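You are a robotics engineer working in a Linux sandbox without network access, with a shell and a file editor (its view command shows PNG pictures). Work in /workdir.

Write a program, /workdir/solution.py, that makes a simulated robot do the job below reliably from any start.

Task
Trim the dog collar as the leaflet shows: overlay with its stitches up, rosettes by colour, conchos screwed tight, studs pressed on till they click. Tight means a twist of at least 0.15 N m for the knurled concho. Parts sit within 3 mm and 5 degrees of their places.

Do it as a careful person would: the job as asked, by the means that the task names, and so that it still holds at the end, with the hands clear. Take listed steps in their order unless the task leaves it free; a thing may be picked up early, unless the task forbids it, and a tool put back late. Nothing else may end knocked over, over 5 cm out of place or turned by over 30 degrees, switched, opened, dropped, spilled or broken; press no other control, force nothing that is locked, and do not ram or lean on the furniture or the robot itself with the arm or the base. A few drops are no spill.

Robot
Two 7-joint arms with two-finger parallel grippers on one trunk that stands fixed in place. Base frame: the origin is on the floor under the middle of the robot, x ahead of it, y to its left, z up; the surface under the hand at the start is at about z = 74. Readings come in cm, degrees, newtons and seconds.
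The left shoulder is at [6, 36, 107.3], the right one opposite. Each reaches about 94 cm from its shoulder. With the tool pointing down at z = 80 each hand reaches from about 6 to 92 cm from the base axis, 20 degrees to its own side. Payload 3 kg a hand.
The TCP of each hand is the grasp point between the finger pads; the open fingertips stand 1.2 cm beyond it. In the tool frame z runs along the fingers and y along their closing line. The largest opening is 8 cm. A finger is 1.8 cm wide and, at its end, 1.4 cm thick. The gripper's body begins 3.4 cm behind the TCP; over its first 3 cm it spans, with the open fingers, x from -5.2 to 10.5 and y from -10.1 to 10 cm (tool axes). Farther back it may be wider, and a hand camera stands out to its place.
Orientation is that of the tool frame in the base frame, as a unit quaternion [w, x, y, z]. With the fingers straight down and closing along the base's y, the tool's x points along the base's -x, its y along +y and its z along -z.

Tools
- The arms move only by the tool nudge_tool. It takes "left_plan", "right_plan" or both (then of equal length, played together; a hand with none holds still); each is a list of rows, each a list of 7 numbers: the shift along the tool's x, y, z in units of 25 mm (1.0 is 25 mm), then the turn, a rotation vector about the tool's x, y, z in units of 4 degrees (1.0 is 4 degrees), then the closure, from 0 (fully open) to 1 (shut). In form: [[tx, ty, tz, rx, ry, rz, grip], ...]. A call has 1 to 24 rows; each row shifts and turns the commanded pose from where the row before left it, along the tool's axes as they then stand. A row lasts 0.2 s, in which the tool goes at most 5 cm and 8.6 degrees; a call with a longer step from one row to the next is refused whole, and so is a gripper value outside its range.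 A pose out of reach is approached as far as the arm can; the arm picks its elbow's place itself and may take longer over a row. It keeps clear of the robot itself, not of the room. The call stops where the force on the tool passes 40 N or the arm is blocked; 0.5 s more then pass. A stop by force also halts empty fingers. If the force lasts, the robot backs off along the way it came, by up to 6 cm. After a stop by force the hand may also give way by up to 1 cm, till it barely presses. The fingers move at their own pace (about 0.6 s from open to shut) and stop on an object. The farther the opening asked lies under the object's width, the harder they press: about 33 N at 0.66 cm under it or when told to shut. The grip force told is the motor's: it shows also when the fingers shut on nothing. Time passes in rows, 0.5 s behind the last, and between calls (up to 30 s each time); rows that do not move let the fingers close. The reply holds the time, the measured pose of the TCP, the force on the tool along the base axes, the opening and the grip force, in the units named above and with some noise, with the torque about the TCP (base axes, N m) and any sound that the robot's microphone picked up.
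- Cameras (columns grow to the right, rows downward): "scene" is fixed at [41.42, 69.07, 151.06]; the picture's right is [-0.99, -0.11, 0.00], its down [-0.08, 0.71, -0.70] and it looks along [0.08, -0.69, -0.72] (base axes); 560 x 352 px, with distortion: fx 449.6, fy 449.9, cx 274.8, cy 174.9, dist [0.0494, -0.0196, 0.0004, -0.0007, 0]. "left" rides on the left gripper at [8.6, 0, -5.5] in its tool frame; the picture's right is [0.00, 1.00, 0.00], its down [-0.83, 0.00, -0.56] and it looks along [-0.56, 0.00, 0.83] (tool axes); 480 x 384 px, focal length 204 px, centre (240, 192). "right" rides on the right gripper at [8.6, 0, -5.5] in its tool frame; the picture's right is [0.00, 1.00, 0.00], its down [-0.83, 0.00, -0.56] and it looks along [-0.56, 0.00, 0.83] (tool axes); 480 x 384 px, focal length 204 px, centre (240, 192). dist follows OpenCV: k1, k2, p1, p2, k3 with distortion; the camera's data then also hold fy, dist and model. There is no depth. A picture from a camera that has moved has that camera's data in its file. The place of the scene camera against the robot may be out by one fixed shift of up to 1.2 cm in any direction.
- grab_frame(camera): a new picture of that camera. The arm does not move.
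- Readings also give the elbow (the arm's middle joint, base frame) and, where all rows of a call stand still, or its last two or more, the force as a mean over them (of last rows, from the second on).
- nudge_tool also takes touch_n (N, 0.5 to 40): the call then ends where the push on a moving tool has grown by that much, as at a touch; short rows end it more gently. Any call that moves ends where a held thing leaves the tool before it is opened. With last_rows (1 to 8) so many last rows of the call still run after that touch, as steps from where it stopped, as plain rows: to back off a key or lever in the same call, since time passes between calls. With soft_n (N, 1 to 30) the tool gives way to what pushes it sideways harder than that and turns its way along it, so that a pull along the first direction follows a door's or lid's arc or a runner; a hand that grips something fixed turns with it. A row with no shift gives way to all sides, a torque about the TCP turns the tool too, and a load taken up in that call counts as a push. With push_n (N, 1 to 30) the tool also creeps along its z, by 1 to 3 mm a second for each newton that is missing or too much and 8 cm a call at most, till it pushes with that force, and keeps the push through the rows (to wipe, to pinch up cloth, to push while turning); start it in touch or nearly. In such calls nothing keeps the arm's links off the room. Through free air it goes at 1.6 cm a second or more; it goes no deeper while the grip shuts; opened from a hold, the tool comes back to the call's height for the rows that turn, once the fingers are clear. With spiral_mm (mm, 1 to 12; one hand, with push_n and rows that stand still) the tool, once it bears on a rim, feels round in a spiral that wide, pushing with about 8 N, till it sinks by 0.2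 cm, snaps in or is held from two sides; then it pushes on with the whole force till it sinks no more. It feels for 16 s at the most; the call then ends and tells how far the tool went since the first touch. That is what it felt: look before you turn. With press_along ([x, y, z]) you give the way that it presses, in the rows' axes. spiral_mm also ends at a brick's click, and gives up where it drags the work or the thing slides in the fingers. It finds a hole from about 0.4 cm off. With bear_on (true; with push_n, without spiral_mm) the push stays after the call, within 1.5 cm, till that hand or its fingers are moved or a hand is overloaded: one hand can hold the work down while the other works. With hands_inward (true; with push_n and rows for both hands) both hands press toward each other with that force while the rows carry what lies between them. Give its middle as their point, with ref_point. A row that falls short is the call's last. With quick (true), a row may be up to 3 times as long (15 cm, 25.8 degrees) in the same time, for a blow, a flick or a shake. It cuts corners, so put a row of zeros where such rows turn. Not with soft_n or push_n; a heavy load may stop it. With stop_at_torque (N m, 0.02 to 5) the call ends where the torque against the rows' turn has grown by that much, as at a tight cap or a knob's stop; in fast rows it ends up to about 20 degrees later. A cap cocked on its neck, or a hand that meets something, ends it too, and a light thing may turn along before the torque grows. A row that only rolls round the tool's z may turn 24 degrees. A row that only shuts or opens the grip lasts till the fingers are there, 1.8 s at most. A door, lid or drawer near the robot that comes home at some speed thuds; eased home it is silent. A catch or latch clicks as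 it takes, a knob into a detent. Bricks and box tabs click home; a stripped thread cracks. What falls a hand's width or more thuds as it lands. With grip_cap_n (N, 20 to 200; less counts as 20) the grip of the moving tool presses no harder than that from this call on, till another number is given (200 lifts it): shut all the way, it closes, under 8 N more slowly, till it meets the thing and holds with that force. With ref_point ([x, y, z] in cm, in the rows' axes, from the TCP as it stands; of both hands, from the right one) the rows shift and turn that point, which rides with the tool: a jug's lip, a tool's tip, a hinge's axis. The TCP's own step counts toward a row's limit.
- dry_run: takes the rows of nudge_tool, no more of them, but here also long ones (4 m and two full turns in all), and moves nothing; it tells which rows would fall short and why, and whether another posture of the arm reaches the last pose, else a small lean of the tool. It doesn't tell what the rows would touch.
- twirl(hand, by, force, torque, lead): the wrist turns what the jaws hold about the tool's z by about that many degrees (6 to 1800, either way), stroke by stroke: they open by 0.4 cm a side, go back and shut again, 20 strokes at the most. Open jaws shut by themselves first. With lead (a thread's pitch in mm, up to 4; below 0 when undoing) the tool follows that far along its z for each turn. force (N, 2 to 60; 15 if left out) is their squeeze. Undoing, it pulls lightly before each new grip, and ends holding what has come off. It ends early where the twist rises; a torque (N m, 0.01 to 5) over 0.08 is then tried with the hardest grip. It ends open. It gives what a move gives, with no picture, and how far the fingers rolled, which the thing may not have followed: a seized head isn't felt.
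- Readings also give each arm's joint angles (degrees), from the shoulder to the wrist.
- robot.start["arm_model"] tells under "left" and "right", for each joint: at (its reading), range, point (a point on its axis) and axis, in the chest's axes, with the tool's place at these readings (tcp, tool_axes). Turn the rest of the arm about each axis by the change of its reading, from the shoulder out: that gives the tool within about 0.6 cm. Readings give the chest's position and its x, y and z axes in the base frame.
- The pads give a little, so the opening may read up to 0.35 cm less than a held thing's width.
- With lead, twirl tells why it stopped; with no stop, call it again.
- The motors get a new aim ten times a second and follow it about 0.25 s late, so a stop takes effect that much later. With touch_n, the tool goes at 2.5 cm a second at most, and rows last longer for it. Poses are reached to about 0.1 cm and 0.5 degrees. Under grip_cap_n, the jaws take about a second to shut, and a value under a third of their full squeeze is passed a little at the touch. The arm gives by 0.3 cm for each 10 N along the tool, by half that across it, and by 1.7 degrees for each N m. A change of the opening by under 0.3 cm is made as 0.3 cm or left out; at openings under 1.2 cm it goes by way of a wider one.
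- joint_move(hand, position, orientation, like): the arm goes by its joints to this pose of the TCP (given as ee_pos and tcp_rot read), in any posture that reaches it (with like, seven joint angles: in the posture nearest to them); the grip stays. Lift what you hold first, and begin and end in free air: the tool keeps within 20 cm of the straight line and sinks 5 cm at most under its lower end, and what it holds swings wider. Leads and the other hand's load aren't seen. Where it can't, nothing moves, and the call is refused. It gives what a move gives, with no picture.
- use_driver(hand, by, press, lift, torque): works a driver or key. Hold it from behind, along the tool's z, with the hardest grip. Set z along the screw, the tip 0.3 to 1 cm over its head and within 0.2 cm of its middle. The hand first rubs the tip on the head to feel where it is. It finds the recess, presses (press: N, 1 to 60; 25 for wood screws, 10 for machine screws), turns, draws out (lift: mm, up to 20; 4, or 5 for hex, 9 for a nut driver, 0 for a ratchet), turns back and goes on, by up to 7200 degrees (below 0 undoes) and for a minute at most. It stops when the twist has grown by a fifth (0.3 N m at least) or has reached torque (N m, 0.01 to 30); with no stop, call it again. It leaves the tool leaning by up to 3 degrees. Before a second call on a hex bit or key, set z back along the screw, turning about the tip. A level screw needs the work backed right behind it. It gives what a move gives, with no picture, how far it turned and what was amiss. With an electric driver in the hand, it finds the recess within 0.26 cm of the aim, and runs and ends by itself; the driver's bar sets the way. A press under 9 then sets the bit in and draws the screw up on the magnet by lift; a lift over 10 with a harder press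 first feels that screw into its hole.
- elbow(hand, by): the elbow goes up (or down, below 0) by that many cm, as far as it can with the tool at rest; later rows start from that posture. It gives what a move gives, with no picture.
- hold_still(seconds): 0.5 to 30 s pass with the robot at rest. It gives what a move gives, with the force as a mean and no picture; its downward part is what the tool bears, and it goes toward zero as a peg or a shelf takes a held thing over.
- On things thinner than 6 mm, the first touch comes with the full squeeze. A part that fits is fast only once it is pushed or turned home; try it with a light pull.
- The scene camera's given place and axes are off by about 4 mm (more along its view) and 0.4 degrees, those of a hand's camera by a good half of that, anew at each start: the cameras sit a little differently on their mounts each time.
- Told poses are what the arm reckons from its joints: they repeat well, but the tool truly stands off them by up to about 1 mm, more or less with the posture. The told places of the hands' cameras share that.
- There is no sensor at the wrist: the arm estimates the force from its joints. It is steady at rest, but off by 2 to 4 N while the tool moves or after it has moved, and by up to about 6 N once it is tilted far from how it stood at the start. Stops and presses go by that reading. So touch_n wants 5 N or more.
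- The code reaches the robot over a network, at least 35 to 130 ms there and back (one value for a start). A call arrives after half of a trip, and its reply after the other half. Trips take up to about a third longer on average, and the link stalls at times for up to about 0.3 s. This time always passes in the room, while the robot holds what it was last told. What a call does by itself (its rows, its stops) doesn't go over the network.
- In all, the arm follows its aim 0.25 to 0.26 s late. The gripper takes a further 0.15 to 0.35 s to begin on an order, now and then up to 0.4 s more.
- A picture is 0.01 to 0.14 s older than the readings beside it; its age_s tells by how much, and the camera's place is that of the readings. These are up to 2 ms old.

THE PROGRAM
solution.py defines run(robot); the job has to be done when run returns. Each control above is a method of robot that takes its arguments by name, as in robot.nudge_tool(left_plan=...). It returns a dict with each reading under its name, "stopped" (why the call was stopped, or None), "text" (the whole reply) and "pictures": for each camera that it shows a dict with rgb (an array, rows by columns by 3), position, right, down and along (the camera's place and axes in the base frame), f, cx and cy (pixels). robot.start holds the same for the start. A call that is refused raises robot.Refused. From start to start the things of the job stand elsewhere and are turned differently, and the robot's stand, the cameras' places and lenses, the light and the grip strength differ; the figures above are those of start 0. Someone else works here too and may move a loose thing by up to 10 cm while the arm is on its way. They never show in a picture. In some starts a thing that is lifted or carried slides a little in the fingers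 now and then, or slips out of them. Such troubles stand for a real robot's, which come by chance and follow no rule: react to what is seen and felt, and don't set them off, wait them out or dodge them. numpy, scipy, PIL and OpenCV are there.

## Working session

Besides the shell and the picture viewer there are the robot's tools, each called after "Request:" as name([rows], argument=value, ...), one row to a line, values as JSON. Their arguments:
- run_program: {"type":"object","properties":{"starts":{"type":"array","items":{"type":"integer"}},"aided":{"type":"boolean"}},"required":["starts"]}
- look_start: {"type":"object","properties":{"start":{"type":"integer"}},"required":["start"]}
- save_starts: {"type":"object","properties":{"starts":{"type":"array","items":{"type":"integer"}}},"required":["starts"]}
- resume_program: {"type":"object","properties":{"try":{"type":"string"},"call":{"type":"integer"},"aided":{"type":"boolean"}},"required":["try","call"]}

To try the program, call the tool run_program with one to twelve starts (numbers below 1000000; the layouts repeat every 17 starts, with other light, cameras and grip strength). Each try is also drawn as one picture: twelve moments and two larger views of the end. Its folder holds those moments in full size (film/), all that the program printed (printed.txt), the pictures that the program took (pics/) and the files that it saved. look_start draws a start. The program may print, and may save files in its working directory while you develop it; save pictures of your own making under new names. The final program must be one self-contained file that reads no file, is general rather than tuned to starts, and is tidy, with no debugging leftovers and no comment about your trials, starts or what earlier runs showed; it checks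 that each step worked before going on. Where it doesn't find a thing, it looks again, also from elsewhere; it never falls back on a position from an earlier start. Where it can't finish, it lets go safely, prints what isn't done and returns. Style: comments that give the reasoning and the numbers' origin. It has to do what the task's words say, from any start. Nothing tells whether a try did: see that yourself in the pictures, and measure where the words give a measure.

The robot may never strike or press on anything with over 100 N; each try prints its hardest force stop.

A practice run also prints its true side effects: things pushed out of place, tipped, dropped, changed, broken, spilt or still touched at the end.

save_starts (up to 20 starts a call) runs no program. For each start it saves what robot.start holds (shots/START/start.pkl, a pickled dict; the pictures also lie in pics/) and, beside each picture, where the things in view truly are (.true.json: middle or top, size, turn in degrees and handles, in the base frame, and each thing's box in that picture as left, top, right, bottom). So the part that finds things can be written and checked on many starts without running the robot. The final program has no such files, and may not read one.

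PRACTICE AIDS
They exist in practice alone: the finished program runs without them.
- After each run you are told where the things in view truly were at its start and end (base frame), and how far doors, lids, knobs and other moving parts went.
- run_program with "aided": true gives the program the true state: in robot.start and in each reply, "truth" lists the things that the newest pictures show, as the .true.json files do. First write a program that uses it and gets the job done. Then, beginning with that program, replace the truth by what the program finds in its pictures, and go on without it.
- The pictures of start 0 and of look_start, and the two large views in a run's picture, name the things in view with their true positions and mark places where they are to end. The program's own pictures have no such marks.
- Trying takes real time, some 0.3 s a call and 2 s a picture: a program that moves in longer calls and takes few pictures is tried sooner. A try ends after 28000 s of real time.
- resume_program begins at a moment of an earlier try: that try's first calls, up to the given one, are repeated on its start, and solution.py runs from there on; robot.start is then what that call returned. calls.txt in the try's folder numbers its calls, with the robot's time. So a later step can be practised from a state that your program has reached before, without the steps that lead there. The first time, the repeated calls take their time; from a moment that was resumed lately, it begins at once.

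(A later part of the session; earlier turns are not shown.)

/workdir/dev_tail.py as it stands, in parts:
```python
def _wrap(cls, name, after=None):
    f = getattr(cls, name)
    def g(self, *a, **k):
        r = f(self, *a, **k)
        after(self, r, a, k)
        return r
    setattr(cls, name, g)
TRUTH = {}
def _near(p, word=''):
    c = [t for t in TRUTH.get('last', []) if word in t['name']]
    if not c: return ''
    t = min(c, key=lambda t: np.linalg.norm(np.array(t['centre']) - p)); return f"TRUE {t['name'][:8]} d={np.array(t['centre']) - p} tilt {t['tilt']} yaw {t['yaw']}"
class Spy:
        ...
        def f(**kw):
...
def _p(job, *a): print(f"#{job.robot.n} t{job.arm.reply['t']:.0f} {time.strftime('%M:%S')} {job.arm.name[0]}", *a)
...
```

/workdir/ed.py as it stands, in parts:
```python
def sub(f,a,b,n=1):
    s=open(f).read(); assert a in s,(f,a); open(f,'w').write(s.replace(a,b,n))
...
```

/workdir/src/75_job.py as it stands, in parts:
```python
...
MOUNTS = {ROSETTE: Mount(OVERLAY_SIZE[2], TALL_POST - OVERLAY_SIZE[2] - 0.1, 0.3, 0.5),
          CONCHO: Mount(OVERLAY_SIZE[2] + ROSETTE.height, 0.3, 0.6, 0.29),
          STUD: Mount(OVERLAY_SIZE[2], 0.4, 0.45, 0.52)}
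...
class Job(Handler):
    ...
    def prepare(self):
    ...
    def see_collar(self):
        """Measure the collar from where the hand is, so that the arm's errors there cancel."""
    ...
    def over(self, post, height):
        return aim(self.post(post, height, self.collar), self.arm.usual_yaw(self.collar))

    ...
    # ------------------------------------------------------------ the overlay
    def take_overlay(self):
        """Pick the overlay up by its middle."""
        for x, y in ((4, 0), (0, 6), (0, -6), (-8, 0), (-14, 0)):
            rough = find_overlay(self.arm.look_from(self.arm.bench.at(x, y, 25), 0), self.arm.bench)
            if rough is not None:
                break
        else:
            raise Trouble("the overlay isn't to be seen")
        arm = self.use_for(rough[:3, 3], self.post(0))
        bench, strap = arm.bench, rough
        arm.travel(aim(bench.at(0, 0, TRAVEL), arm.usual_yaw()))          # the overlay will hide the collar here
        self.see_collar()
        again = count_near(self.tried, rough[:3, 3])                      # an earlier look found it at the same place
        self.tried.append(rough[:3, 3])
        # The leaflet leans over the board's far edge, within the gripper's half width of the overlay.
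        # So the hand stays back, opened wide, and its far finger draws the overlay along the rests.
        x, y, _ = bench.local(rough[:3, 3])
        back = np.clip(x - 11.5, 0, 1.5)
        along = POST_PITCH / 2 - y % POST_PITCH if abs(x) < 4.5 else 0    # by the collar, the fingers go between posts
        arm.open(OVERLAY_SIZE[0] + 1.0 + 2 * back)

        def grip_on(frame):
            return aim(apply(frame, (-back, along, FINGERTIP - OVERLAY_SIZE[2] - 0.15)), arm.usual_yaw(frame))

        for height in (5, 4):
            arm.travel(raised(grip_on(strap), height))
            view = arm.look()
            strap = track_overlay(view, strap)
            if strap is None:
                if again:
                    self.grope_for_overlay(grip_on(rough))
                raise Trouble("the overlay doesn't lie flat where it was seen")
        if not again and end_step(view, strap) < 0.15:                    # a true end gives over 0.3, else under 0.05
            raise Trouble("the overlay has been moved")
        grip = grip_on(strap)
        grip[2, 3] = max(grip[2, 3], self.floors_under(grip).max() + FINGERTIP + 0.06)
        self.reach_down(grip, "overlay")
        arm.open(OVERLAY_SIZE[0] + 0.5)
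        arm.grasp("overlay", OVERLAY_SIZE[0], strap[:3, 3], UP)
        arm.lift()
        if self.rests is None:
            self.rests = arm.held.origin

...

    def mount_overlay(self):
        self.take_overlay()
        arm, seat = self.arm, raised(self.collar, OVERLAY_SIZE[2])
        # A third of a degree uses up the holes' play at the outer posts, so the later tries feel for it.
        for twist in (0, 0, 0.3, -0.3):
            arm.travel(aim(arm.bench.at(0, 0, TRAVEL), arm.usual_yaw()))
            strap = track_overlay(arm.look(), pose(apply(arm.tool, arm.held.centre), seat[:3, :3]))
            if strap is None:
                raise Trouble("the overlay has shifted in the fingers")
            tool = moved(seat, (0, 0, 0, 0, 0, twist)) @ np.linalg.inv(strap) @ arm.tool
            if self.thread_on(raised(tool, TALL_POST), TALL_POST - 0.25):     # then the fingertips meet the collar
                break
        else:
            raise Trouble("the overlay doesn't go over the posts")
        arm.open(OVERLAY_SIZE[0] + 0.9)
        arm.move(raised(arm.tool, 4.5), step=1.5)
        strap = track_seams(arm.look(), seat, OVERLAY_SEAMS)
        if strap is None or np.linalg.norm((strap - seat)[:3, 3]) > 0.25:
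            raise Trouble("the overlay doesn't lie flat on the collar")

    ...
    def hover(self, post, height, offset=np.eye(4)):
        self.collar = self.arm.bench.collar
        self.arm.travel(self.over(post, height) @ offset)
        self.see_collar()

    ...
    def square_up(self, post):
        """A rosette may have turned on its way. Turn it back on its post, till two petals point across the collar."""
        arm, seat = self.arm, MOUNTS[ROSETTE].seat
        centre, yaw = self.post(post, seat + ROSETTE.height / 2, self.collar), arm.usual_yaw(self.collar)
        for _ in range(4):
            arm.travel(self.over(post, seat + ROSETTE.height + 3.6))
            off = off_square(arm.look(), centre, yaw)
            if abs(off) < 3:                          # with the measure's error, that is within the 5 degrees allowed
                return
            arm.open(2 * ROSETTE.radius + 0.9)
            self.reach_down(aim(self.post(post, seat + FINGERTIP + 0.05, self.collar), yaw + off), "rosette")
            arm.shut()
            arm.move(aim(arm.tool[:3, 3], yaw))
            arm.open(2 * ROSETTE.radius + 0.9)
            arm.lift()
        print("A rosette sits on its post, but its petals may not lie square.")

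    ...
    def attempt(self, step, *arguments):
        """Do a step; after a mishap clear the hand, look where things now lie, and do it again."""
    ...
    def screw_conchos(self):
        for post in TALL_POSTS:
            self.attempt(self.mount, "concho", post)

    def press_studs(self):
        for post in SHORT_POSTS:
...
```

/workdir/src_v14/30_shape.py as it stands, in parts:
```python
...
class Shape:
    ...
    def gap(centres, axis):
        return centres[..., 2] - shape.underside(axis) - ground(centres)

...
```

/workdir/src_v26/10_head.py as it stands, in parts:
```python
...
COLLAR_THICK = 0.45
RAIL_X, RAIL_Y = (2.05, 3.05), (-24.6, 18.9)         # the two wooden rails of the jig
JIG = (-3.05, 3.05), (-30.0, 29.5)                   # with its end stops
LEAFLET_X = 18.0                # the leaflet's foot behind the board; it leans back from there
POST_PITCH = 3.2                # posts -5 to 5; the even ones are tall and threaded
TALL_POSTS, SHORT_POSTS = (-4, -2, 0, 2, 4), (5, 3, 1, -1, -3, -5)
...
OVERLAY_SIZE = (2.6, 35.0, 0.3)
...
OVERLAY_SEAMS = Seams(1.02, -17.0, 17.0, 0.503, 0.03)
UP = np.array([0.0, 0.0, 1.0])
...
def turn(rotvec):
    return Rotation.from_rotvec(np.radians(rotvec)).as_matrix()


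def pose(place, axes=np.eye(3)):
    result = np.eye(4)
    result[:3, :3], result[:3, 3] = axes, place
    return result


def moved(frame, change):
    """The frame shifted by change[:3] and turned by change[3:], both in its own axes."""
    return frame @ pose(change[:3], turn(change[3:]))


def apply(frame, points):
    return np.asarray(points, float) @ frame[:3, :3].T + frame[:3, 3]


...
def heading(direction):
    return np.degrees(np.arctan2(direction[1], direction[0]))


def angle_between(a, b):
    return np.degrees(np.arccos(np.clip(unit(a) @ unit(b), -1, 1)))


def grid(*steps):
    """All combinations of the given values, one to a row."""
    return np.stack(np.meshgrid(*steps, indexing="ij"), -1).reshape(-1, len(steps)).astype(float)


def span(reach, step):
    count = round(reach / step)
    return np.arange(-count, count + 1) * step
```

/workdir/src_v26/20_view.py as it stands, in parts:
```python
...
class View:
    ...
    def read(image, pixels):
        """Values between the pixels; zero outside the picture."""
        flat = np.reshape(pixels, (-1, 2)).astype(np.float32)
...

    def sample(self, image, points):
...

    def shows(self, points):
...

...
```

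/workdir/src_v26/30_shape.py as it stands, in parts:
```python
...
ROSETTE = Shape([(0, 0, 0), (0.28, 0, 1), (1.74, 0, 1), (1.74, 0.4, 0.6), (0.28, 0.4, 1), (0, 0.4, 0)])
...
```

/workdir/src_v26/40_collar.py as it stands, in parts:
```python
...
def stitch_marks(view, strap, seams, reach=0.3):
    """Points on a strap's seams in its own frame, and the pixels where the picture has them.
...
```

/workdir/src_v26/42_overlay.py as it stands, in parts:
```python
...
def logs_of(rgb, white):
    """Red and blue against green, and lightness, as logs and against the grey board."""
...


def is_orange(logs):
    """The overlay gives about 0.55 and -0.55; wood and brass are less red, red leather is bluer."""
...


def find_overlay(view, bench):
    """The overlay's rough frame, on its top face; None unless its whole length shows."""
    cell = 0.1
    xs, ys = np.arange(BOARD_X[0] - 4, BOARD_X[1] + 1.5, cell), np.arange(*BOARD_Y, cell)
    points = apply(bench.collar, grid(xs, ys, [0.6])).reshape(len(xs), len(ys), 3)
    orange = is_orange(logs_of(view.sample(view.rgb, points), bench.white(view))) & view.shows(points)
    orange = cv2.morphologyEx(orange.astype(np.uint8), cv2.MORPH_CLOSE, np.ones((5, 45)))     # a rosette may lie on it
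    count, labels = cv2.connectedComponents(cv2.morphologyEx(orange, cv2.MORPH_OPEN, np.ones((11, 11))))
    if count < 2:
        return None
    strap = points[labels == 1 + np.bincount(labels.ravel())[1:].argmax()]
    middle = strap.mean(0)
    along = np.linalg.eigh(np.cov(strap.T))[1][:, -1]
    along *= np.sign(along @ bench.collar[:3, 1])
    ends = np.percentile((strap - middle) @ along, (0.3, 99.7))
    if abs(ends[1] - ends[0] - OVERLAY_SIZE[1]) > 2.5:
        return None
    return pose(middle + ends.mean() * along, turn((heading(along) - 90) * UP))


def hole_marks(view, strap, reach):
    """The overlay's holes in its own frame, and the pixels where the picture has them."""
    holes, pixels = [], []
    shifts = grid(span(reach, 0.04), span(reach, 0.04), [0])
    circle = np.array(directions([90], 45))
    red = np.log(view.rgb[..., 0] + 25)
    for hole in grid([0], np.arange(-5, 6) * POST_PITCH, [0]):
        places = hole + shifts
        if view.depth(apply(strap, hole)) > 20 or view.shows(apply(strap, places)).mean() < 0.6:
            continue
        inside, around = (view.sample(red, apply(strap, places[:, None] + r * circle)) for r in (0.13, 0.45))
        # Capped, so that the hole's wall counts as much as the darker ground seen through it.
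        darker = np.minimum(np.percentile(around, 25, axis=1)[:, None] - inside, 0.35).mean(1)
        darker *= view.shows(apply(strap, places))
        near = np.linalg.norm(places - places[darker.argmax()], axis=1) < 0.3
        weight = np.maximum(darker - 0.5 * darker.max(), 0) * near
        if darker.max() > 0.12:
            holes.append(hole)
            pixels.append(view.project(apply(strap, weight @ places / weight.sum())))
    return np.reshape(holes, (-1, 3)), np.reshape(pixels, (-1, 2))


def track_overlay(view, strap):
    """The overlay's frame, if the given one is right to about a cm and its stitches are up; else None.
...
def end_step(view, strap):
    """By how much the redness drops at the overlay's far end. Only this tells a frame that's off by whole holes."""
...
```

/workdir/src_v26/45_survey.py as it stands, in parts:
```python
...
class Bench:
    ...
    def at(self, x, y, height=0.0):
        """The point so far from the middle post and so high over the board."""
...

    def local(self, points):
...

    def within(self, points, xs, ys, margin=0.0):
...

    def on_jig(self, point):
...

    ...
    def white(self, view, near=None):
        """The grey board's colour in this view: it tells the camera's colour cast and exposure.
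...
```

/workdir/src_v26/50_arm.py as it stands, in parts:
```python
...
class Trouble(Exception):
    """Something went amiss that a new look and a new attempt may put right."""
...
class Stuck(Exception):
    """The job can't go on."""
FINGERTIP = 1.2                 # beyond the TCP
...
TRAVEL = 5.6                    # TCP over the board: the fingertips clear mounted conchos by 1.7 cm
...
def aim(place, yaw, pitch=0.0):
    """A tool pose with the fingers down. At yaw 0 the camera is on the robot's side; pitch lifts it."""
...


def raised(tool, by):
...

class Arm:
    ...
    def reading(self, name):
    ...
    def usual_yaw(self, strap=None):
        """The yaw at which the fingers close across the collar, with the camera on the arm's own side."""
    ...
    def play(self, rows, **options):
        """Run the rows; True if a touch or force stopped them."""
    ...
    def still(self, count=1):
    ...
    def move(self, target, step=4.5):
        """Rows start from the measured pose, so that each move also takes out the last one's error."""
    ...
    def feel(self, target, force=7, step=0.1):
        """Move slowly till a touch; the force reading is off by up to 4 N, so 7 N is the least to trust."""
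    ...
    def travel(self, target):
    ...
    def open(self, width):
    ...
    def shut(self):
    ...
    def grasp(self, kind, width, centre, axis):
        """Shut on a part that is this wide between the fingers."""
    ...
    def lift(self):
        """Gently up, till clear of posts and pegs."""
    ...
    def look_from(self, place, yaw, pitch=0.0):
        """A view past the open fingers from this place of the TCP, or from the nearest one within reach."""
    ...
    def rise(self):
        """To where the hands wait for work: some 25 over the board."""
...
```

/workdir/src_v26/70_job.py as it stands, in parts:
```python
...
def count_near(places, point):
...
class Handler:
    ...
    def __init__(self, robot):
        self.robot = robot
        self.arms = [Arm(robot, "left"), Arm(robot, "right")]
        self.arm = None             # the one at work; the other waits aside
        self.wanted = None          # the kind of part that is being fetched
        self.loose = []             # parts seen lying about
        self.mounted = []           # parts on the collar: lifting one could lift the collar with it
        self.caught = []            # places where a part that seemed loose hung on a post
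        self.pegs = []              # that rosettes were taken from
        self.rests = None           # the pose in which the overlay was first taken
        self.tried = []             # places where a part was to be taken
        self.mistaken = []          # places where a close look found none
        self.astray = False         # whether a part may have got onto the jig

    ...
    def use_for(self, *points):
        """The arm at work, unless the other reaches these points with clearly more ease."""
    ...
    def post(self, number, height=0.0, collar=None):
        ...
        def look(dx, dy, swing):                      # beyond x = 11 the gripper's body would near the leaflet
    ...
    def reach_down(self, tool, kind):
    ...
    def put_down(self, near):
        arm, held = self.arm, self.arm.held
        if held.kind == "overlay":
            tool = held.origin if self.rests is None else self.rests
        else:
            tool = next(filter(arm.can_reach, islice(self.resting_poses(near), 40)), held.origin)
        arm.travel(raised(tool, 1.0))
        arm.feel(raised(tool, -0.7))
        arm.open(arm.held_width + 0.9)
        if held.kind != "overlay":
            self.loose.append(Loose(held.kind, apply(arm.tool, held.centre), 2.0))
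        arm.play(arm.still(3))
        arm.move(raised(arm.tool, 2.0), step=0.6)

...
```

View /workdir/view/a.png

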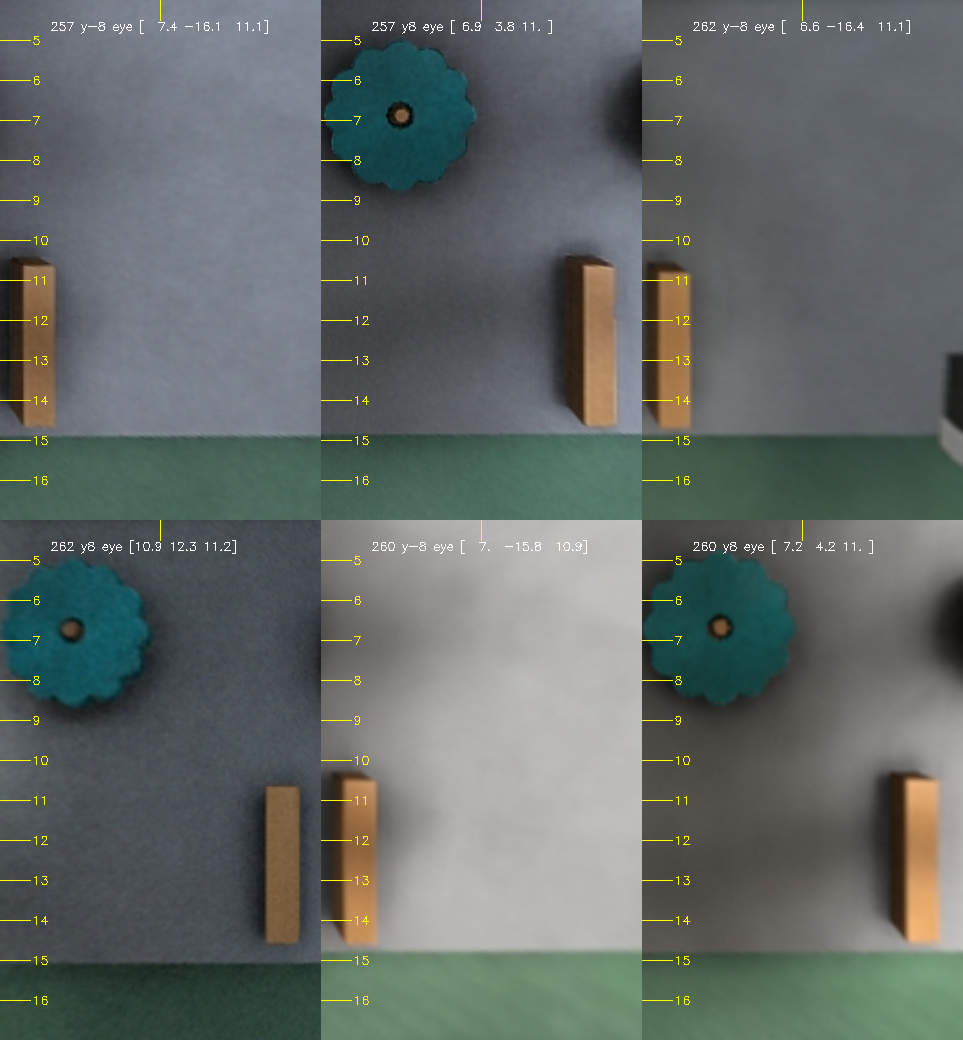

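```bash
cd /workdir && cat ed.py && cat > /tmp/fix.py <<'E'
from ed import sub
sub('src/10_head.py', '''LEAFLET_X = 18.0 ''', '''PEGS_X = 7.0                    # the row of pegs for the rosettes
RESTS_X, RESTS_HEIGHT = (10.7, 14.7), 0.75           # the two blocks for the overlay
LEAFLET_X = 18.0 ''')
sub('src/42_overlay.py', '''    if abs(ends[1] - ends[0] - OVERLAY_SIZE[1]) > 2.5:
''', '''    if not -2.5 < ends[1] - ends[0] - OVERLAY_SIZE[1] < 4:            # on its edge it is nearer, and seems longer
''')
sub('src/42_overlay.py', '''def hole_marks(''', '''def leaning_overlay(views, bench, rough):
    """The overlay's frame however it leans, from views along it from above and from both sides.

    In each view its section covers a stretch of the ground. The pose whose stretches hold the most orange wins.
    """
    width, _, thick = OVERLAY_SIZE
    poses, across, score = grid(span(1.5, 0.05), span(1.5, 0.05), span(90, 2)), span(7, 0.02), 0
    section = grid((-width / 2, width / 2), (-thick / 2, thick / 2)) @ (1, 1j)
    corners = (poses[:, :2] @ (1, 1j))[:, None] + np.exp(-1j * np.radians(poses[:, 2:])) * section
    ground = apply(rough, grid(across, span(3.2, 0.1), [0])).reshape(len(across), -1, 3)
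    for view in views:
        orange = is_orange(logs_of(view.sample(view.rgb, ground), bench.white(view)))
        total = np.cumsum(((orange - 0.5) * view.shows(ground)).mean(1))
        x, _, z = apply(np.linalg.inv(rough), view.eye)
        covered = x + (corners.real - x) * z / (z - corners.imag)
        score += np.interp(covered.max(1), across, total) - np.interp(covered.min(1), across, total)
    x, z, roll = poses[np.argmax(score)]

    def stitches(face):
        facing = [view for view in views if (view.eye - face[:3, 3]) @ face[:3, 2] > 0]
        return sum(len(stitch_marks(view, face, OVERLAY_SEAMS)[0]) for view in facing)

    return max((moved(rough, (x, 0, z, 0, roll + half, 0)) @ pose(thick / 2 * UP) for half in (0, 180)), key=stitches)


def hole_marks(''')
sub('src/70_job.py', '''        self.rests = None           # the pose in which the overlay was first taken
''', '')
sub('src/70_job.py', '''            tool = held.origin if self.rests is None else self.rests
''', '''            tool = aim(arm.bench.at(RESTS_X[0] + 1.1, 0, RESTS_HEIGHT + FINGERTIP), arm.usual_yaw())
''')
s=open('src/75_job.py').read()
a=s.index('    def take_overlay(self):'); b=s.index('    def mount_overlay(self):')
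s=s[:a]+'''    def take_overlay(self):
        """Pick the overlay up by its middle."""
        for x, y in ((4, 0), (0, 6), (0, -6), (-8, 0), (-14, 0)):
            rough = find_overlay(self.arm.look_from(self.arm.bench.at(x, y, 25), 0), self.arm.bench)
            if rough is not None:
                break
        else:
            raise Trouble("the overlay isn't to be seen")
        arm = self.use_for(rough[:3, 3], self.post(0))
        bench, strap = arm.bench, rough
        arm.travel(aim(bench.at(0, 0, TRAVEL), arm.usual_yaw()))          # the overlay will hide the collar here
        self.see_collar()
        x, y, _ = bench.local(rough[:3, 3])
        along = POST_PITCH / 2 - y % POST_PITCH if abs(x) < PEGS_X else 0     # a finger may have to go between posts
        mishap, again = bool(self.tried), count_near(self.tried, rough[:3, 3])
        self.tried.append(rough[:3, 3])
        if mishap:
            self.right_overlay(rough, along)
        # The leaflet leans over the board's far edge, within the gripper's half width of the overlay.
        # So the hand stays back, opened wide, and its far finger draws the overlay along the rests.
        back = np.clip(x - 11.5, 0, 1.5)
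        arm.open(OVERLAY_SIZE[0] + 1.0 + 2 * back)

        def grip_on(frame):
            return aim(apply(frame, (-back, along, FINGERTIP - OVERLAY_SIZE[2] - 0.15)), arm.usual_yaw(frame))

        for height in (5, 4):
            arm.travel(raised(grip_on(strap), height))
            view = arm.look()
            strap = track_overlay(view, strap)
            if strap is None:
                raise Trouble("the overlay doesn't lie flat where it was seen")
        if not again and end_step(view, strap) < 0.15:                    # a true end gives over 0.3, else under 0.05
            raise Trouble("the overlay has been moved")
        self.reach_down(self.over_floor(grip_on(strap), OVERLAY_SIZE[0] + 1.0), "overlay")
        arm.open(OVERLAY_SIZE[0] + 0.5)
        arm.grasp("overlay", OVERLAY_SIZE[0], strap[:3, 3], UP)
        arm.lift()

    def over_floor(self, grip, opening):
        """The grip, raised if need be, so that the open fingers just clear the board and the bare jig."""
        bench = self.arm.bench
        floor = bench.top + COLLAR_THICK * bench.within(grip[:3, 3], *JIG, opening / 2 + 1.4)     # the fingers' thickness
        return raised(grip, max(floor + FINGERTIP + 0.06 - grip[2, 3], 0))

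    def right_overlay(self, rough, along):
        """A fall may leave the overlay leaning on something or standing on an edge. If so, get it to lie flat."""
        arm, bench, yaw = self.arm, self.arm.bench, self.arm.usual_yaw(rough)
        x, y, _ = bench.local(rough[:3, 3])
        views = [arm.look_from(bench.at(min(x + dx, 13), y - 4 * arm.side, 6.5), yaw) for dx in (-6, 0, 6)]
        strap = leaning_overlay(views, bench, rough)
        lean = angle_between(strap[:3, 2], UP)
        if lean < 5:
            return
        edges = apply(strap, grid((-OVERLAY_SIZE[0] / 2, OVERLAY_SIZE[0] / 2), [along], [-OVERLAY_SIZE[2] / 2]))
        low, high = edges[edges[:, 2].argsort()]
        if lean < 22 and bench.on_jig(high) and low[2] < bench.top + 0.35:
            self.shove_onto_jig(low, yaw)
            raise Trouble("the overlay hung over a rail")
        # Steeper than 22 degrees, the pads may not hold its edges. It then rears up between them, which
        # has to happen clear of the pegs, or it would lever the rosettes off.
        middle = max([(low + high) / 2] + [low] * int(lean > 22), key=lambda p: abs(bench.local(p)[0] - PEGS_X))
        opening = 2 * np.linalg.norm((high - middle)[:2]) + 1.4
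        grip = self.over_floor(aim(np.append(middle[:2], low[2] - 0.5 + FINGERTIP), yaw), opening)
        arm.travel(raised(grip, 4))
        arm.open(opening)
        if arm.feel(grip, step=0.25):
            arm.move(raised(arm.tool, 0.25))
        arm.shut()
        on_edge = arm.reading("grip_width") < 1
        arm.grasp("overlay", OVERLAY_SIZE[2] if on_edge else OVERLAY_SIZE[0] - 0.1, arm.tool[:3, 3], UP)
        if on_edge:
            self.topple(-np.sign(strap[:3, 2] @ bench.collar[:3, 0]))
        raise Trouble("the overlay didn't lie flat")

    def shove_onto_jig(self, edge, yaw):
        """Push the overlay by its low edge till it lies on the jig. A grip would slide it off, into a narrow gap."""
        arm, bench = self.arm, self.arm.bench
        x, y, _ = bench.local(edge)
        # The shut fingers reach 1.4 to each side. They start, and end, half a cm from the edge and from the rail.
        start, end = (aim(bench.at(np.sign(x) * (face + 1.9), y, FINGERTIP + 0.08), yaw) for face in (abs(x), RAIL_X[1]))
        arm.travel(raised(start, 3.2))
        arm.shut()
        self.reach_down(start, "overlay")
        arm.feel(end, force=12, step=0.25)

    def topple(self, way):
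        """Stand the overlay, held by its faces, on the rests, and tip it this way along x: away from its stitches."""
        arm, bench = self.arm, self.arm.bench
        foot = bench.at(np.mean(RESTS_X) - 0.4 - way, 0, RESTS_HEIGHT)
        tool = pose(foot, turn(-10 * bench.collar[:3, 1])) @ aim(FINGERTIP * UP, arm.usual_yaw())   # off the leaflet
        arm.lift()
        arm.travel(raised(tool, 1.2))
        arm.feel(raised(tool, -0.4))
        # Opened a little, the fingers keep it from falling. Then their tips, 1.6 up, push it well past its
        # tipping angle of 7 degrees, and it falls as they rise.
        arm.open(1.3)
        arm.move(raised(tool, 1.6), step=0.5)
        tool = pose(1.2 * way * bench.collar[:3, 0]) @ tool
        arm.move(raised(tool, 1.6), step=0.3)
        arm.move(raised(tool, 3.4), step=0.3)

'''+s[b:]
open('src/75_job.py','w').write(s)
sub('src/75_job.py', '''        centre, yaw = self.post(post, seat + ROSETTE.height / 2, self.collar), arm.usual_yaw(self.collar)
        for _ in range(4):
            arm.travel(self.over(post, seat + ROSETTE.height + 3.6))
            off''', '''        for _ in range(4):
            self.hover(post, seat + ROSETTE.height + 3.6)
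            centre, yaw = self.post(post, seat + ROSETTE.height / 2, self.collar), arm.usual_yaw(self.collar)
            off''')
sub('src/75_job.py', '''        arm, seat = self.arm, MOUNTS[ROSETTE].seat
        for _ in range(4):
''', '''        arm, seat = self.use_for(self.post(post)), MOUNTS[ROSETTE].seat
        arm.open(2 * ROSETTE.radius + 0.9)
        for _ in range(4):
''')
sub('src/75_job.py', '''                return
            arm.open(2 * ROSETTE.radius + 0.9)
            self.reach_down(aim(''', '''                return
            self.reach_down(aim(''')
sub('src/75_job.py', '''        for post in TALL_POSTS:
            self.attempt(self.mount, "concho", post)
''', '''        for post in TALL_POSTS:
            self.attempt(self.square_up, post)        # a rosette is free to turn till its concho clamps it
            self.attempt(self.mount, "concho", post)
''')
E
PYTHONPATH=. python3 /tmp/fix.py; awk 'length>120{print FILENAME": "FNR}' src/*.py
cat > x_ov.py <<'E'
import random
ST=dict(n=0,rng=None)
_to=Job.take_overlay
def _t(self):
    _to(self); arm=self.arm; ST['n']+=1
    rng=ST['rng']=ST['rng'] or random.Random(str(arm.correction)+SEED)
    if ST['n']<=DROPS:
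        start=arm.tool; end=aim(arm.bench.at(0,0,TRAVEL),arm.usual_yaw())
        x=rng.choice(XS)+rng.uniform(-0.3,0.3)
        p=arm.bench.at(x,0,TRAVEL)
        arm.travel(aim(p,arm.usual_yaw()+rng.uniform(-3,3))); print('DROP overlay',arm.bench.local(p))
        arm.open(arm.held_width+0.7); arm.play(arm.still(3)); raise Trouble('induced drop')
    else: raise Stuck('GOT IT')
Job.take_overlay=_t
_fo=find_overlay
def find_overlay(v,b):
    r=_fo(v,b); print('find',None if r is None else (b.local(r[:3,3]),round(float(heading(r[:3,0])),1)),_near(b.at(0,0),'overlay'),
        'ros',[np.round(np.array(t['centre'])-b.at(0,0),1).tolist() for t in TRUTH['last'] if 'rosette' in t['name'] and abs(t['centre'][2]-76.4)+abs(t['centre'][0]-b.at(7,0)[0])>0.4]); return r
_lo=leaning_overlay
def leaning_overlay(views,b,rough):
    r=_lo(views,b,rough); other=moved(r@pose(-0.3*UP),(0,0,0,0,180,0))
    print('section #%d'%TRUTH['pic'],apply(r,(0,0,-0.15))-b.at(0,0),'roll %.0f'%np.degrees(np.arctan2(r[0,2],r[2,2])),'marks',[[len(stitch_marks(v,f,OVERLAY_SEAMS)[0]) if (v.eye-f[:3,3])@f[:3,2]>0 else '-' for v in views] for f in (r,other)],_near(b.at(0,0),'overlay')); return r
_wrap(Job,'topple',lambda j,r,a,k:_p(j,'toppled',a))
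def work(job):
    job.prepare()
    for _ in range(3):
        try: job.attempt(job.take_overlay)
        except Stuck as e:
            print('END',e)
            if 'GOT' in str(e) or ST['n']<=1: return
SEED='a'; DROPS=4; XS=[0.7,3.5,3.9,4.5,5.2,5.9,6.7,7.5,8.3,9.0,9.7]
E
./build.sh x_ov.py
```

```text
def sub(f,a,b,n=1):
    s=open(f).read(); assert a in s,(f,a); open(f,'w').write(s.replace(a,b,n))
def between(f,a,b,new):
    s=open(f).read(); i=s.index(a); j=s.index(b,i) if b else len(s); open(f,'w').write(s[:i]+new+s[j:])
src/75_job.py: 161
src/75_job.py: 199
```

Request:
run_program(starts=[3,4,6,8,9,10,13,16], aided=true)

```text
start 3: the program ran to its end; ended at 397 s after 355 calls; force stops 0; side effects: none; picture: runs/035_start3/film.png
truly, at the start (base frame, cm): overlay strap middle [74.7, 6.5, 76.3], turned -90.0 degrees; teal leather rosette middle [69.0, 28.5, 76.4], turned -90.0 degrees; red leather rosette middle [69.0, -7.5, 76.4], turned -90.0 degrees; cream leather rosette middle [69.0, -15.5, 76.4], turned -90.0 degrees; red leather rosette middle [69.0, 20.5, 76.4], turned -90.0 degrees; teal leather rosette middle [69.0, 12.5, 76.4], turned -90.0 degrees; knurled concho middle [52.7, 34.9, 76.1], turned 119.0 degrees; knurled concho middle [52.4, 24.3, 76.1], turned -90.0 degrees; knurled concho middle [51.2, 11.7, 76.1], turned 78.0 degrees; knurled concho middle [46.4, 22.1, 76.1], turned -123.0 degrees; knurled concho middle [46.3, 16.4, 76.1], turned 72.0 degrees; brass stud middle [53.6, 1.7, 76.0], turned 80.0 degrees; brass stud middle [54.3, -8.5, 76.0], turned 168.0 degrees; brass stud middle [55.0, -11.5, 76.0], turned 90.0 degrees; brass stud middle [44.7, 0.0, 76.0], turned -176.0 degrees; brass stud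 middle [44.7, -3.6, 76.0], turned 100.0 degrees
truly, at the end (base frame, cm): overlay strap middle [66.1, 6.9, 75.5], turned -90.0 degrees; red leather rosette middle [70.7, -8.4, 76.0], turned -80.0 degrees; cream leather rosette middle [68.7, -15.4, 76.4], turned -90.0 degrees; teal leather rosette middle [69.0, 10.9, 76.2], turned -93.0 degrees; knurled concho middle [50.8, 11.7, 76.1], turned 78.0 degrees; brass stud middle [53.2, 1.7, 76.0], turned 80.0 degrees; brass stud middle [54.0, -8.5, 76.0], turned 168.0 degrees; brass stud middle [54.7, -11.5, 76.0], turned 90.0 degrees; brass stud middle [44.4, 0.0, 76.0], turned -176.0 degrees; brass stud middle [44.4, -3.6, 76.0], turned 100.0 degrees; brass stud middle [45.2, -11.2, 76.0], turned 38.0 degrees; dog collar middle [61.6, 5.9, 76.3], turned -90.0 degrees; collar board middle [60.1, 6.6, 75.3], turned -90.0 degrees; collar leaflet middle [95.4, 7.8, 87.3], turned -85.0 degrees
396.8

start 4: the program ran to its end; ended at 311 s after 269 calls; force stops 0; side effects: none; picture: runs/035_start4/film.png
truly, at the start (base frame, cm): overlay strap middle [79.7, -3.5, 76.3], turned -90.0 degrees; teal leather rosette middle [74.0, 18.5, 76.4], turned -90.0 degrees; red leather rosette middle [74.0, -17.5, 76.4], turned -90.0 degrees; cream leather rosette middle [74.0, -25.5, 76.4], turned -90.0 degrees; red leather rosette middle [74.0, 10.5, 76.4], turned -90.0 degrees; teal leather rosette middle [74.0, 2.5, 76.4], turned -90.0 degrees; knurled concho middle [60.0, 18.5, 76.1], turned 90.0 degrees; knurled concho middle [60.0, 12.5, 76.1], turned 90.0 degrees; knurled concho middle [60.3, -1.7, 76.1], turned 6.0 degrees; knurled concho middle [53.4, 9.5, 76.1], turned -151.0 degrees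; knurled concho middle [57.8, 5.3, 76.1], turned -29.0 degrees; brass stud middle [61.4, -13.0, 76.0], turned -103.0 degrees; brass stud middle [60.0, -16.5, 76.0], turned 90.0 degrees; brass stud middle [60.3, -20.2, 76.0], turned -169.0 degrees; brass stud middle [56.5, -13.9, 76.0], turned -92.0 degrees; brass stud middle [55.7, -18.2, 76.0], turned -2.0 degrees
truly, at the end (base frame, cm): overlay strap middle [79.0, -3.1, 76.3], turned -90.0 degrees; teal leather rosette middle [74.7, 18.6, 76.4], turned -90.0 degrees; red leather rosette middle [75.4, -15.3, 76.0], turned -106.0 degrees; cream leather rosette middle [74.8, -25.4, 76.4], turned -90.0 degrees; red leather rosette middle [75.9, 11.1, 76.4], turned -108.0 degrees; teal leather rosette middle [75.8, 3.2, 76.4], turned -96.0 degrees; knurled concho middle [60.7, 18.6, 76.1], turned 90.0 degrees; knurled concho middle [60.7, 12.6, 76.1], turned 90.0 degrees; knurled concho middle [61.1, -1.6, 76.1], turned 6.0 degrees; knurled concho middle [54.1, 9.6, 76.1], turned -151.0 degrees; knurled concho middle [58.5, 5.4, 76.1], turned -29.0 degrees; brass stud middle [62.2, -12.9, 76.0], turned -103.0 degrees; brass stud middle [60.8, -16.4, 76.0], turned 90.0 degrees; brass stud middle [61.1, -20.1, 76.0], turned -169.0 degrees; brass stud middle [57.3, -13.8, 76.0], turned -92.0 degrees; brass stud middle [56.5, -18.1, 76.0], turned -2.0 degrees
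311.4

start 6: the program ran to its end; ended at 184 s after 160 calls; force stops 0; side effects: none; picture: runs/035_start6/film.png
truly, at the start (base frame, cm): overlay strap middle [64.7, -3.5, 76.3], turned -90.0 degrees; teal leather rosette middle [59.0, 18.5, 76.4], turned -90.0 degrees; red leather rosette middle [59.0, -17.5, 76.4], turned -90.0 degrees; cream leather rosette middle [59.0, -25.5, 76.4], turned -90.0 degrees; red leather rosette middle [59.0, 10.5, 76.4], turned -90.0 degrees; teal leather rosette middle [59.0, 2.5, 76.4], turned -90.0 degrees; knurled concho middle [44.3, 24.6, 76.1], turned 93.0 degrees; knurled concho middle [45.0, 12.5, 76.1], turned 90.0 degrees; knurled concho middle [44.6, 4.5, 76.1], turned 161.0 degrees; knurled concho middle [36.8, 15.6, 76.1], turned 36.0 degrees; knurled concho middle [35.8, 3.6, 76.1], turned 170.0 degrees; brass stud middle [46.6, -13.0, 76.0], turned 25.0 degrees; brass stud middle [46.7, -18.0, 76.0], turned -94.0 degrees; brass stud middle [45.0, -21.5, 76.0], turned 90.0 degrees; brass stud middle [35.9, -13.6, 76.0], turned -54.0 degrees; brass stud middle [34.3, -18.5, 76.0], turned 4.0 degrees
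truly, at the end (base frame, cm): overlay strap middle [63.9, -3.4, 76.3], turned -90.0 degrees; teal leather rosette middle [59.4, 18.6, 76.4], turned -90.0 degrees; red leather rosette middle [60.3, -17.3, 76.5], turned -93.0 degrees; cream leather rosette middle [59.4, -25.4, 76.4], turned -90.0 degrees; red leather rosette middle [60.6, 10.7, 76.4], turned -92.0 degrees; teal leather rosette middle [60.5, 2.3, 76.4], turned -88.0 degrees; knurled concho middle [44.7, 24.6, 76.1], turned 93.0 degrees; knurled concho middle [45.4, 12.5, 76.1], turned 90.0 degrees; knurled concho middle [45.0, 4.5, 76.1], turned 161.0 degrees; knurled concho middle [37.2, 15.6, 76.1], turned 36.0 degrees; knurled concho middle [36.2, 3.6, 76.1], turned 170.0 degrees; brass stud middle [47.1, -12.9, 76.0], turned 25.0 degrees; brass stud middle [47.2, -17.9, 76.0], turned -94.0 degrees; brass stud middle [45.5, -21.5, 76.0], turned 90.0 degrees; brass stud middle [36.4, -13.6, 76.0], turned -54.0 degrees; brass stud middle [34.8, -18.5, 76.0], turned 4.0 degrees
184.0

start 8: the program ran to its end; ended at 453 s after 409 calls; force stops 0; side effects: none; picture: runs/035_start8/film.png
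truly, at the start (base frame, cm): overlay strap middle [69.7, -3.5, 76.3], turned -90.0 degrees; teal leather rosette middle [64.0, 18.5, 76.4], turned -90.0 degrees; red leather rosette middle [64.0, -17.5, 76.4], turned -90.0 degrees; cream leather rosette middle [64.0, -25.5, 76.4], turned -90.0 degrees; red leather rosette middle [64.0, 10.5, 76.4], turned -90.0 degrees; teal leather rosette middle [64.0, 2.5, 76.4], turned -90.0 degrees; knurled concho middle [46.8, 18.0, 76.1], turned -108.0 degrees; knurled concho middle [50.0, 12.5, 76.1], turned 90.0 degrees; knurled concho middle [46.7, -1.2, 76.1], turned 170.0 degrees; knurled concho middle [43.9, 9.1, 76.1], turned -67.0 degrees; knurled concho middle [40.7, -2.0, 76.1], turned 58.0 degrees; brass stud middle [50.0, -11.5, 76.0], turned 90.0 degrees; brass stud middle [47.2, -18.1, 76.0], turned 11.0 degrees; brass stud middle [50.1, -20.0, 76.0], turned 87.0 degrees; brass stud middle [44.5, -11.5, 76.0], turned 90.0 degrees; brass stud middle [44.5, -16.5, 76.0], turned 90.0 degrees
truly, at the end (base frame, cm): overlay strap middle [68.8, -3.4, 76.3], turned -90.0 degrees; teal leather rosette middle [63.9, 18.5, 76.4], turned -90.0 degrees; red leather rosette middle [57.9, -17.9, 76.1], turned -87.0 degrees; cream leather rosette middle [63.9, -25.5, 76.4], turned -90.0 degrees; red leather rosette middle [54.8, 12.5, 76.1], turned -78.0 degrees; teal leather rosette middle [61.4, 2.8, 75.8], turned -112.0 degrees; knurled concho middle [46.7, 18.0, 76.1], turned -108.0 degrees; knurled concho middle [49.9, 12.5, 76.1], turned 90.0 degrees; knurled concho middle [46.6, -1.2, 76.1], turned 170.0 degrees; knurled concho middle [43.8, 9.1, 76.1], turned -67.0 degrees; knurled concho middle [40.6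, -2.0, 76.1], turned 58.0 degrees; brass stud middle [49.9, -11.5, 76.0], turned 90.0 degrees; brass stud middle [47.1, -18.1, 76.0], turned 11.0 degrees; brass stud middle [50.0, -20.0, 76.0], turned 87.0 degrees; brass stud middle [44.4, -11.5, 76.0], turned 90.0 degrees; brass stud middle [44.4, -16.5, 76.0], turned 90.0 degrees
452.5

start 9: the program ran to its end; ended at 1209 s after 1154 calls; force stops 0; side effects: none; picture: runs/035_start9/film.png
truly, at the start (base frame, cm): overlay strap middle [74.7, 1.5, 76.3], turned -90.0 degrees; teal leather rosette middle [69.0, 23.5, 76.4], turned -90.0 degrees; red leather rosette middle [69.0, -12.5, 76.4], turned -90.0 degrees; cream leather rosette middle [69.0, -20.5, 76.4], turned -90.0 degrees; red leather rosette middle [69.0, 15.5, 76.4], turned -90.0 degrees; teal leather rosette middle [69.0, 7.5, 76.4], turned -90.0 degrees; knurled concho middle [56.1, 25.5, 76.1], turned 87.0 degrees; knurled concho middle [55.0, 17.5, 76.1], turned 90.0 degrees; knurled concho middle [55.0, 11.5, 76.1], turned 90.0 degrees; knurled concho middle [45.5, 20.1, 76.1], turned 53.0 degrees; knurled concho middle [49.2, 8.4, 76.1], turned -175.0 degrees; brass stud middle [56.5, -4.6, 76.0], turned 143.0 degrees; brass stud middle [57.2, -10.2, 76.0], turned -175.0 degrees; brass stud middle [55.0, -16.5, 76.0], turned 90.0 degrees; brass stud middle [49.9, -4.6, 76.0], turned -42.0 degrees; brass stud middle [49.8, -8.3, 76.0], turned 30.0 degrees
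truly, at the end (base frame, cm): overlay strap middle [66.9, 1.6, 75.5], turned -90.0 degrees; teal leather rosette middle [69.0, 23.5, 76.4], turned -90.0 degrees; red leather rosette middle [70.2, -12.8, 76.3], turned -90.0 degrees; cream leather rosette middle [69.0, -20.5, 76.4], turned -90.0 degrees; red leather rosette middle [70.6, 15.9, 76.2], turned -92.0 degrees; teal leather rosette middle [70.3, 6.8, 77.1], turned -92.0 degrees; knurled concho middle [56.1, 25.5, 76.1], turned 87.0 degrees; knurled concho middle [55.0, 17.5, 76.1], turned 90.0 degrees; knurled concho middle [55.0, 11.5, 76.1], turned 90.0 degrees; knurled concho middle [45.5, 20.1, 76.1], turned 53.0 degrees; knurled concho middle [49.2, 8.4, 76.1], turned -175.0 degrees; brass stud middle [56.5, -4.6, 76.0], turned 143.0 degrees; brass stud middle [57.2, -10.2, 76.0], turned -175.0 degrees; brass stud middle [55.0, -16.5, 76.0], turned 90.0 degrees; brass stud middle [49.9, -4.6, 76.0], turned -42.0 degrees; brass stud middle [49.8, -8.3, 76.0], turned 30.0 degrees
1209.4

start 10: the program ran to its end; ended at 456 s after 395 calls; force stops 0; side effects: none; picture: runs/035_start10/film.png
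truly, at the start (base frame, cm): overlay strap middle [74.7, 6.5, 76.3], turned -90.0 degrees; teal leather rosette middle [69.0, 28.5, 76.4], turned -90.0 degrees; red leather rosette middle [69.0, -7.5, 76.4], turned -90.0 degrees; cream leather rosette middle [69.0, -15.5, 76.4], turned -90.0 degrees; red leather rosette middle [69.0, 20.5, 76.4], turned -90.0 degrees; teal leather rosette middle [69.0, 12.5, 76.4], turned -90.0 degrees; knurled concho middle [56.0, 30.0, 76.1], turned -88.0 degrees; knurled concho middle [53.3, 25.4, 76.1], turned 122.0 degrees; knurled concho middle [54.1, 8.0, 76.1], turned 124.0 degrees; knurled concho middle [47.4, 25.3, 76.1], turned 53.0 degrees; knurled concho middle [50.2, 12.5, 76.1], turned 102.0 degrees; brass stud middle [52.7, 2.7, 76.0], turned 87.0 degrees; brass stud middle [55.0, -6.5, 76.0], turned 90.0 degrees; brass stud middle [55.6, -10.6, 76.0], turned 163.0 degrees; brass stud middle [45.0, 1.8, 76.0], turned -21.0 degrees; brass stud middle [46.4, -1.2, 76.0], turned -30.0 degrees
truly, at the end (base frame, cm): overlay strap middle [73.8, 6.4, 76.3], turned -90.0 degrees; teal leather rosette middle [69.0, 28.5, 76.4], turned -90.0 degrees; red leather rosette middle [67.1, -7.9, 76.1], turned -97.0 degrees; cream leather rosette middle [69.0, -15.5, 76.4], turned -90.0 degrees; teal leather rosette middle [67.4, 11.6, 77.1], turned -76.0 degrees; knurled concho middle [47.4, 25.3, 76.1], turned 53.0 degrees; brass stud middle [55.0, -6.5, 76.0], turned 90.0 degrees; brass stud middle [55.6, -10.6, 76.0], turned 163.0 degrees; brass stud middle [46.4, -1.2, 76.0], turned -30.0 degrees; brass stud middle [49.5, -11.5, 76.0], turned 90.0 degrees; dog collar middle [62.0, 5.9, 76.3], turned -90.0 degrees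; collar board middle [60.5, 6.5, 75.3], turned -90.0 degrees; collar leaflet middle [95.7, 2.2, 87.3], turned -101.0 degrees
456.3

start 13: the program ran to its end; ended at 487 s after 420 calls; force stops 0; side effects: none; picture: runs/035_start13/film.png
truly, at the start (base frame, cm): overlay strap middle [69.7, 1.5, 76.3], turned -90.0 degrees; teal leather rosette middle [64.0, 23.5, 76.4], turned -90.0 degrees; red leather rosette middle [64.0, -12.5, 76.4], turned -90.0 degrees; cream leather rosette middle [64.0, -20.5, 76.4], turned -90.0 degrees; red leather rosette middle [64.0, 15.5, 76.4], turned -90.0 degrees; teal leather rosette middle [64.0, 7.5, 76.4], turned -90.0 degrees; knurled concho middle [46.9, 32.2, 76.1], turned -41.0 degrees; knurled concho middle [50.8, 17.3, 76.1], turned -94.0 degrees; knurled concho middle [48.4, 9.9, 76.1], turned 89.0 degrees; knurled concho middle [42.1, 18.1, 76.1], turned 112.0 degrees; knurled concho middle [42.4, 11.0, 76.1], turned -160.0 degrees; brass stud middle [46.2, -9.6, 76.0], turned -24.0 degrees; brass stud middle [52.3, -13.4, 76.0], turned -46.0 degrees; brass stud middle [50.0, -16.5, 76.0], turned 90.0 degrees; brass stud middle [41.6, -5.9, 76.0], turned -114.0 degrees; brass stud middle [40.6, -13.2, 76.0], turned 167.0 degrees
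truly, at the end (base frame, cm): overlay strap middle [68.9, 3.1, 76.3], turned -90.0 degrees; teal leather rosette middle [64.0, 23.5, 76.4], turned -90.0 degrees; red leather rosette middle [64.5, -14.7, 76.0], turned -107.0 degrees; cream leather rosette middle [64.0, -20.5, 76.4], turned -90.0 degrees; red leather rosette middle [66.5, 15.5, 75.6], turned -70.0 degrees; teal leather rosette middle [63.2, 3.0, 75.6], turned -5.0 degrees; knurled concho middle [46.9, 32.2, 76.1], turned -41.0 degrees; knurled concho middle [50.8, 17.3, 76.1], turned -94.0 degrees; knurled concho middle [48.4, 9.9, 76.1], turned 89.0 degrees; knurled concho middle [42.1, 18.1, 76.1], turned 112.0 degrees; knurled concho middle [42.4, 11.0, 76.1], turned -160.0 degrees; brass stud middle [46.2, -9.6, 76.0], turned -24.0 degrees; brass stud middle [52.3, -13.4, 76.0], turned -46.0 degrees; brass stud middle [50.0, -16.5, 76.0], turned 90.0 degrees; brass stud middle [41.6, -5.9, 76.0], turned -114.0 degrees; brass stud middle [40.6, -13.2, 76.0], turned 167.0 degrees
487.4

start 16: the program ran to its end; ended at 434 s after 378 calls; force stops 0; side effects: none; picture: runs/035_start16/film.png
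truly, at the start (base frame, cm): overlay strap middle [59.7, 1.5, 76.3], turned -90.0 degrees; teal leather rosette middle [54.0, 23.5, 76.4], turned -90.0 degrees; red leather rosette middle [54.0, -12.5, 76.4], turned -90.0 degrees; cream leather rosette middle [54.0, -20.5, 76.4], turned -90.0 degrees; red leather rosette middle [54.0, 15.5, 76.4], turned -90.0 degrees; teal leather rosette middle [54.0, 7.5, 76.4], turned -90.0 degrees; knurled concho middle [41.0, 22.5, 76.1], turned 108.0 degrees; knurled concho middle [40.0, 17.5, 76.1], turned 90.0 degrees; knurled concho middle [39.6, 3.8, 76.1], turned 22.0 degrees; knurled concho middle [32.3, 20.1, 76.1], turned 73.0 degrees; knurled concho middle [30.9, 9.1, 76.1], turned 49.0 degrees; brass stud middle [42.0, -3.0, 76.0], turned 119.0 degrees; brass stud middle [40.0, -11.5, 76.0], turned 90.0 degrees; brass stud middle [40.0, -16.5, 76.0], turned 90.0 degrees; brass stud middle [36.5, -5.0, 76.0], turned 130.0 degrees; brass stud middle [36.2, -11.7, 76.0], turned 157.0 degrees
truly, at the end (base frame, cm): overlay strap middle [58.9, 1.5, 76.3], turned -90.0 degrees; teal leather rosette middle [53.9, 23.5, 76.4], turned -90.0 degrees; red leather rosette middle [51.4, -13.4, 75.8], turned -68.0 degrees; cream leather rosette middle [53.8, -20.5, 76.4], turned -90.0 degrees; red leather rosette middle [48.0, 15.9, 76.1], turned -65.0 degrees; teal leather rosette middle [51.3, 7.4, 75.8], turned -120.0 degrees; knurled concho middle [40.9, 22.5, 76.1], turned 108.0 degrees; knurled concho middle [39.9, 17.5, 76.1], turned 90.0 degrees; knurled concho middle [39.4, 3.8, 76.1], turned 22.0 degrees; knurled concho middle [32.2, 20.1, 76.1], turned 73.0 degrees; knurled concho middle [30.7, 9.1, 76.1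], turned 49.0 degrees; brass stud middle [41.8, -3.0, 76.0], turned 119.0 degrees; brass stud middle [39.8, -11.5, 76.0], turned 90.0 degrees; brass stud middle [39.8, -16.5, 76.0], turned 90.0 degrees; brass stud middle [36.3, -5.0, 76.0], turned 130.0 degrees; brass stud middle [36.0, -11.7, 76.0], turned 157.0 degrees
434.0
```

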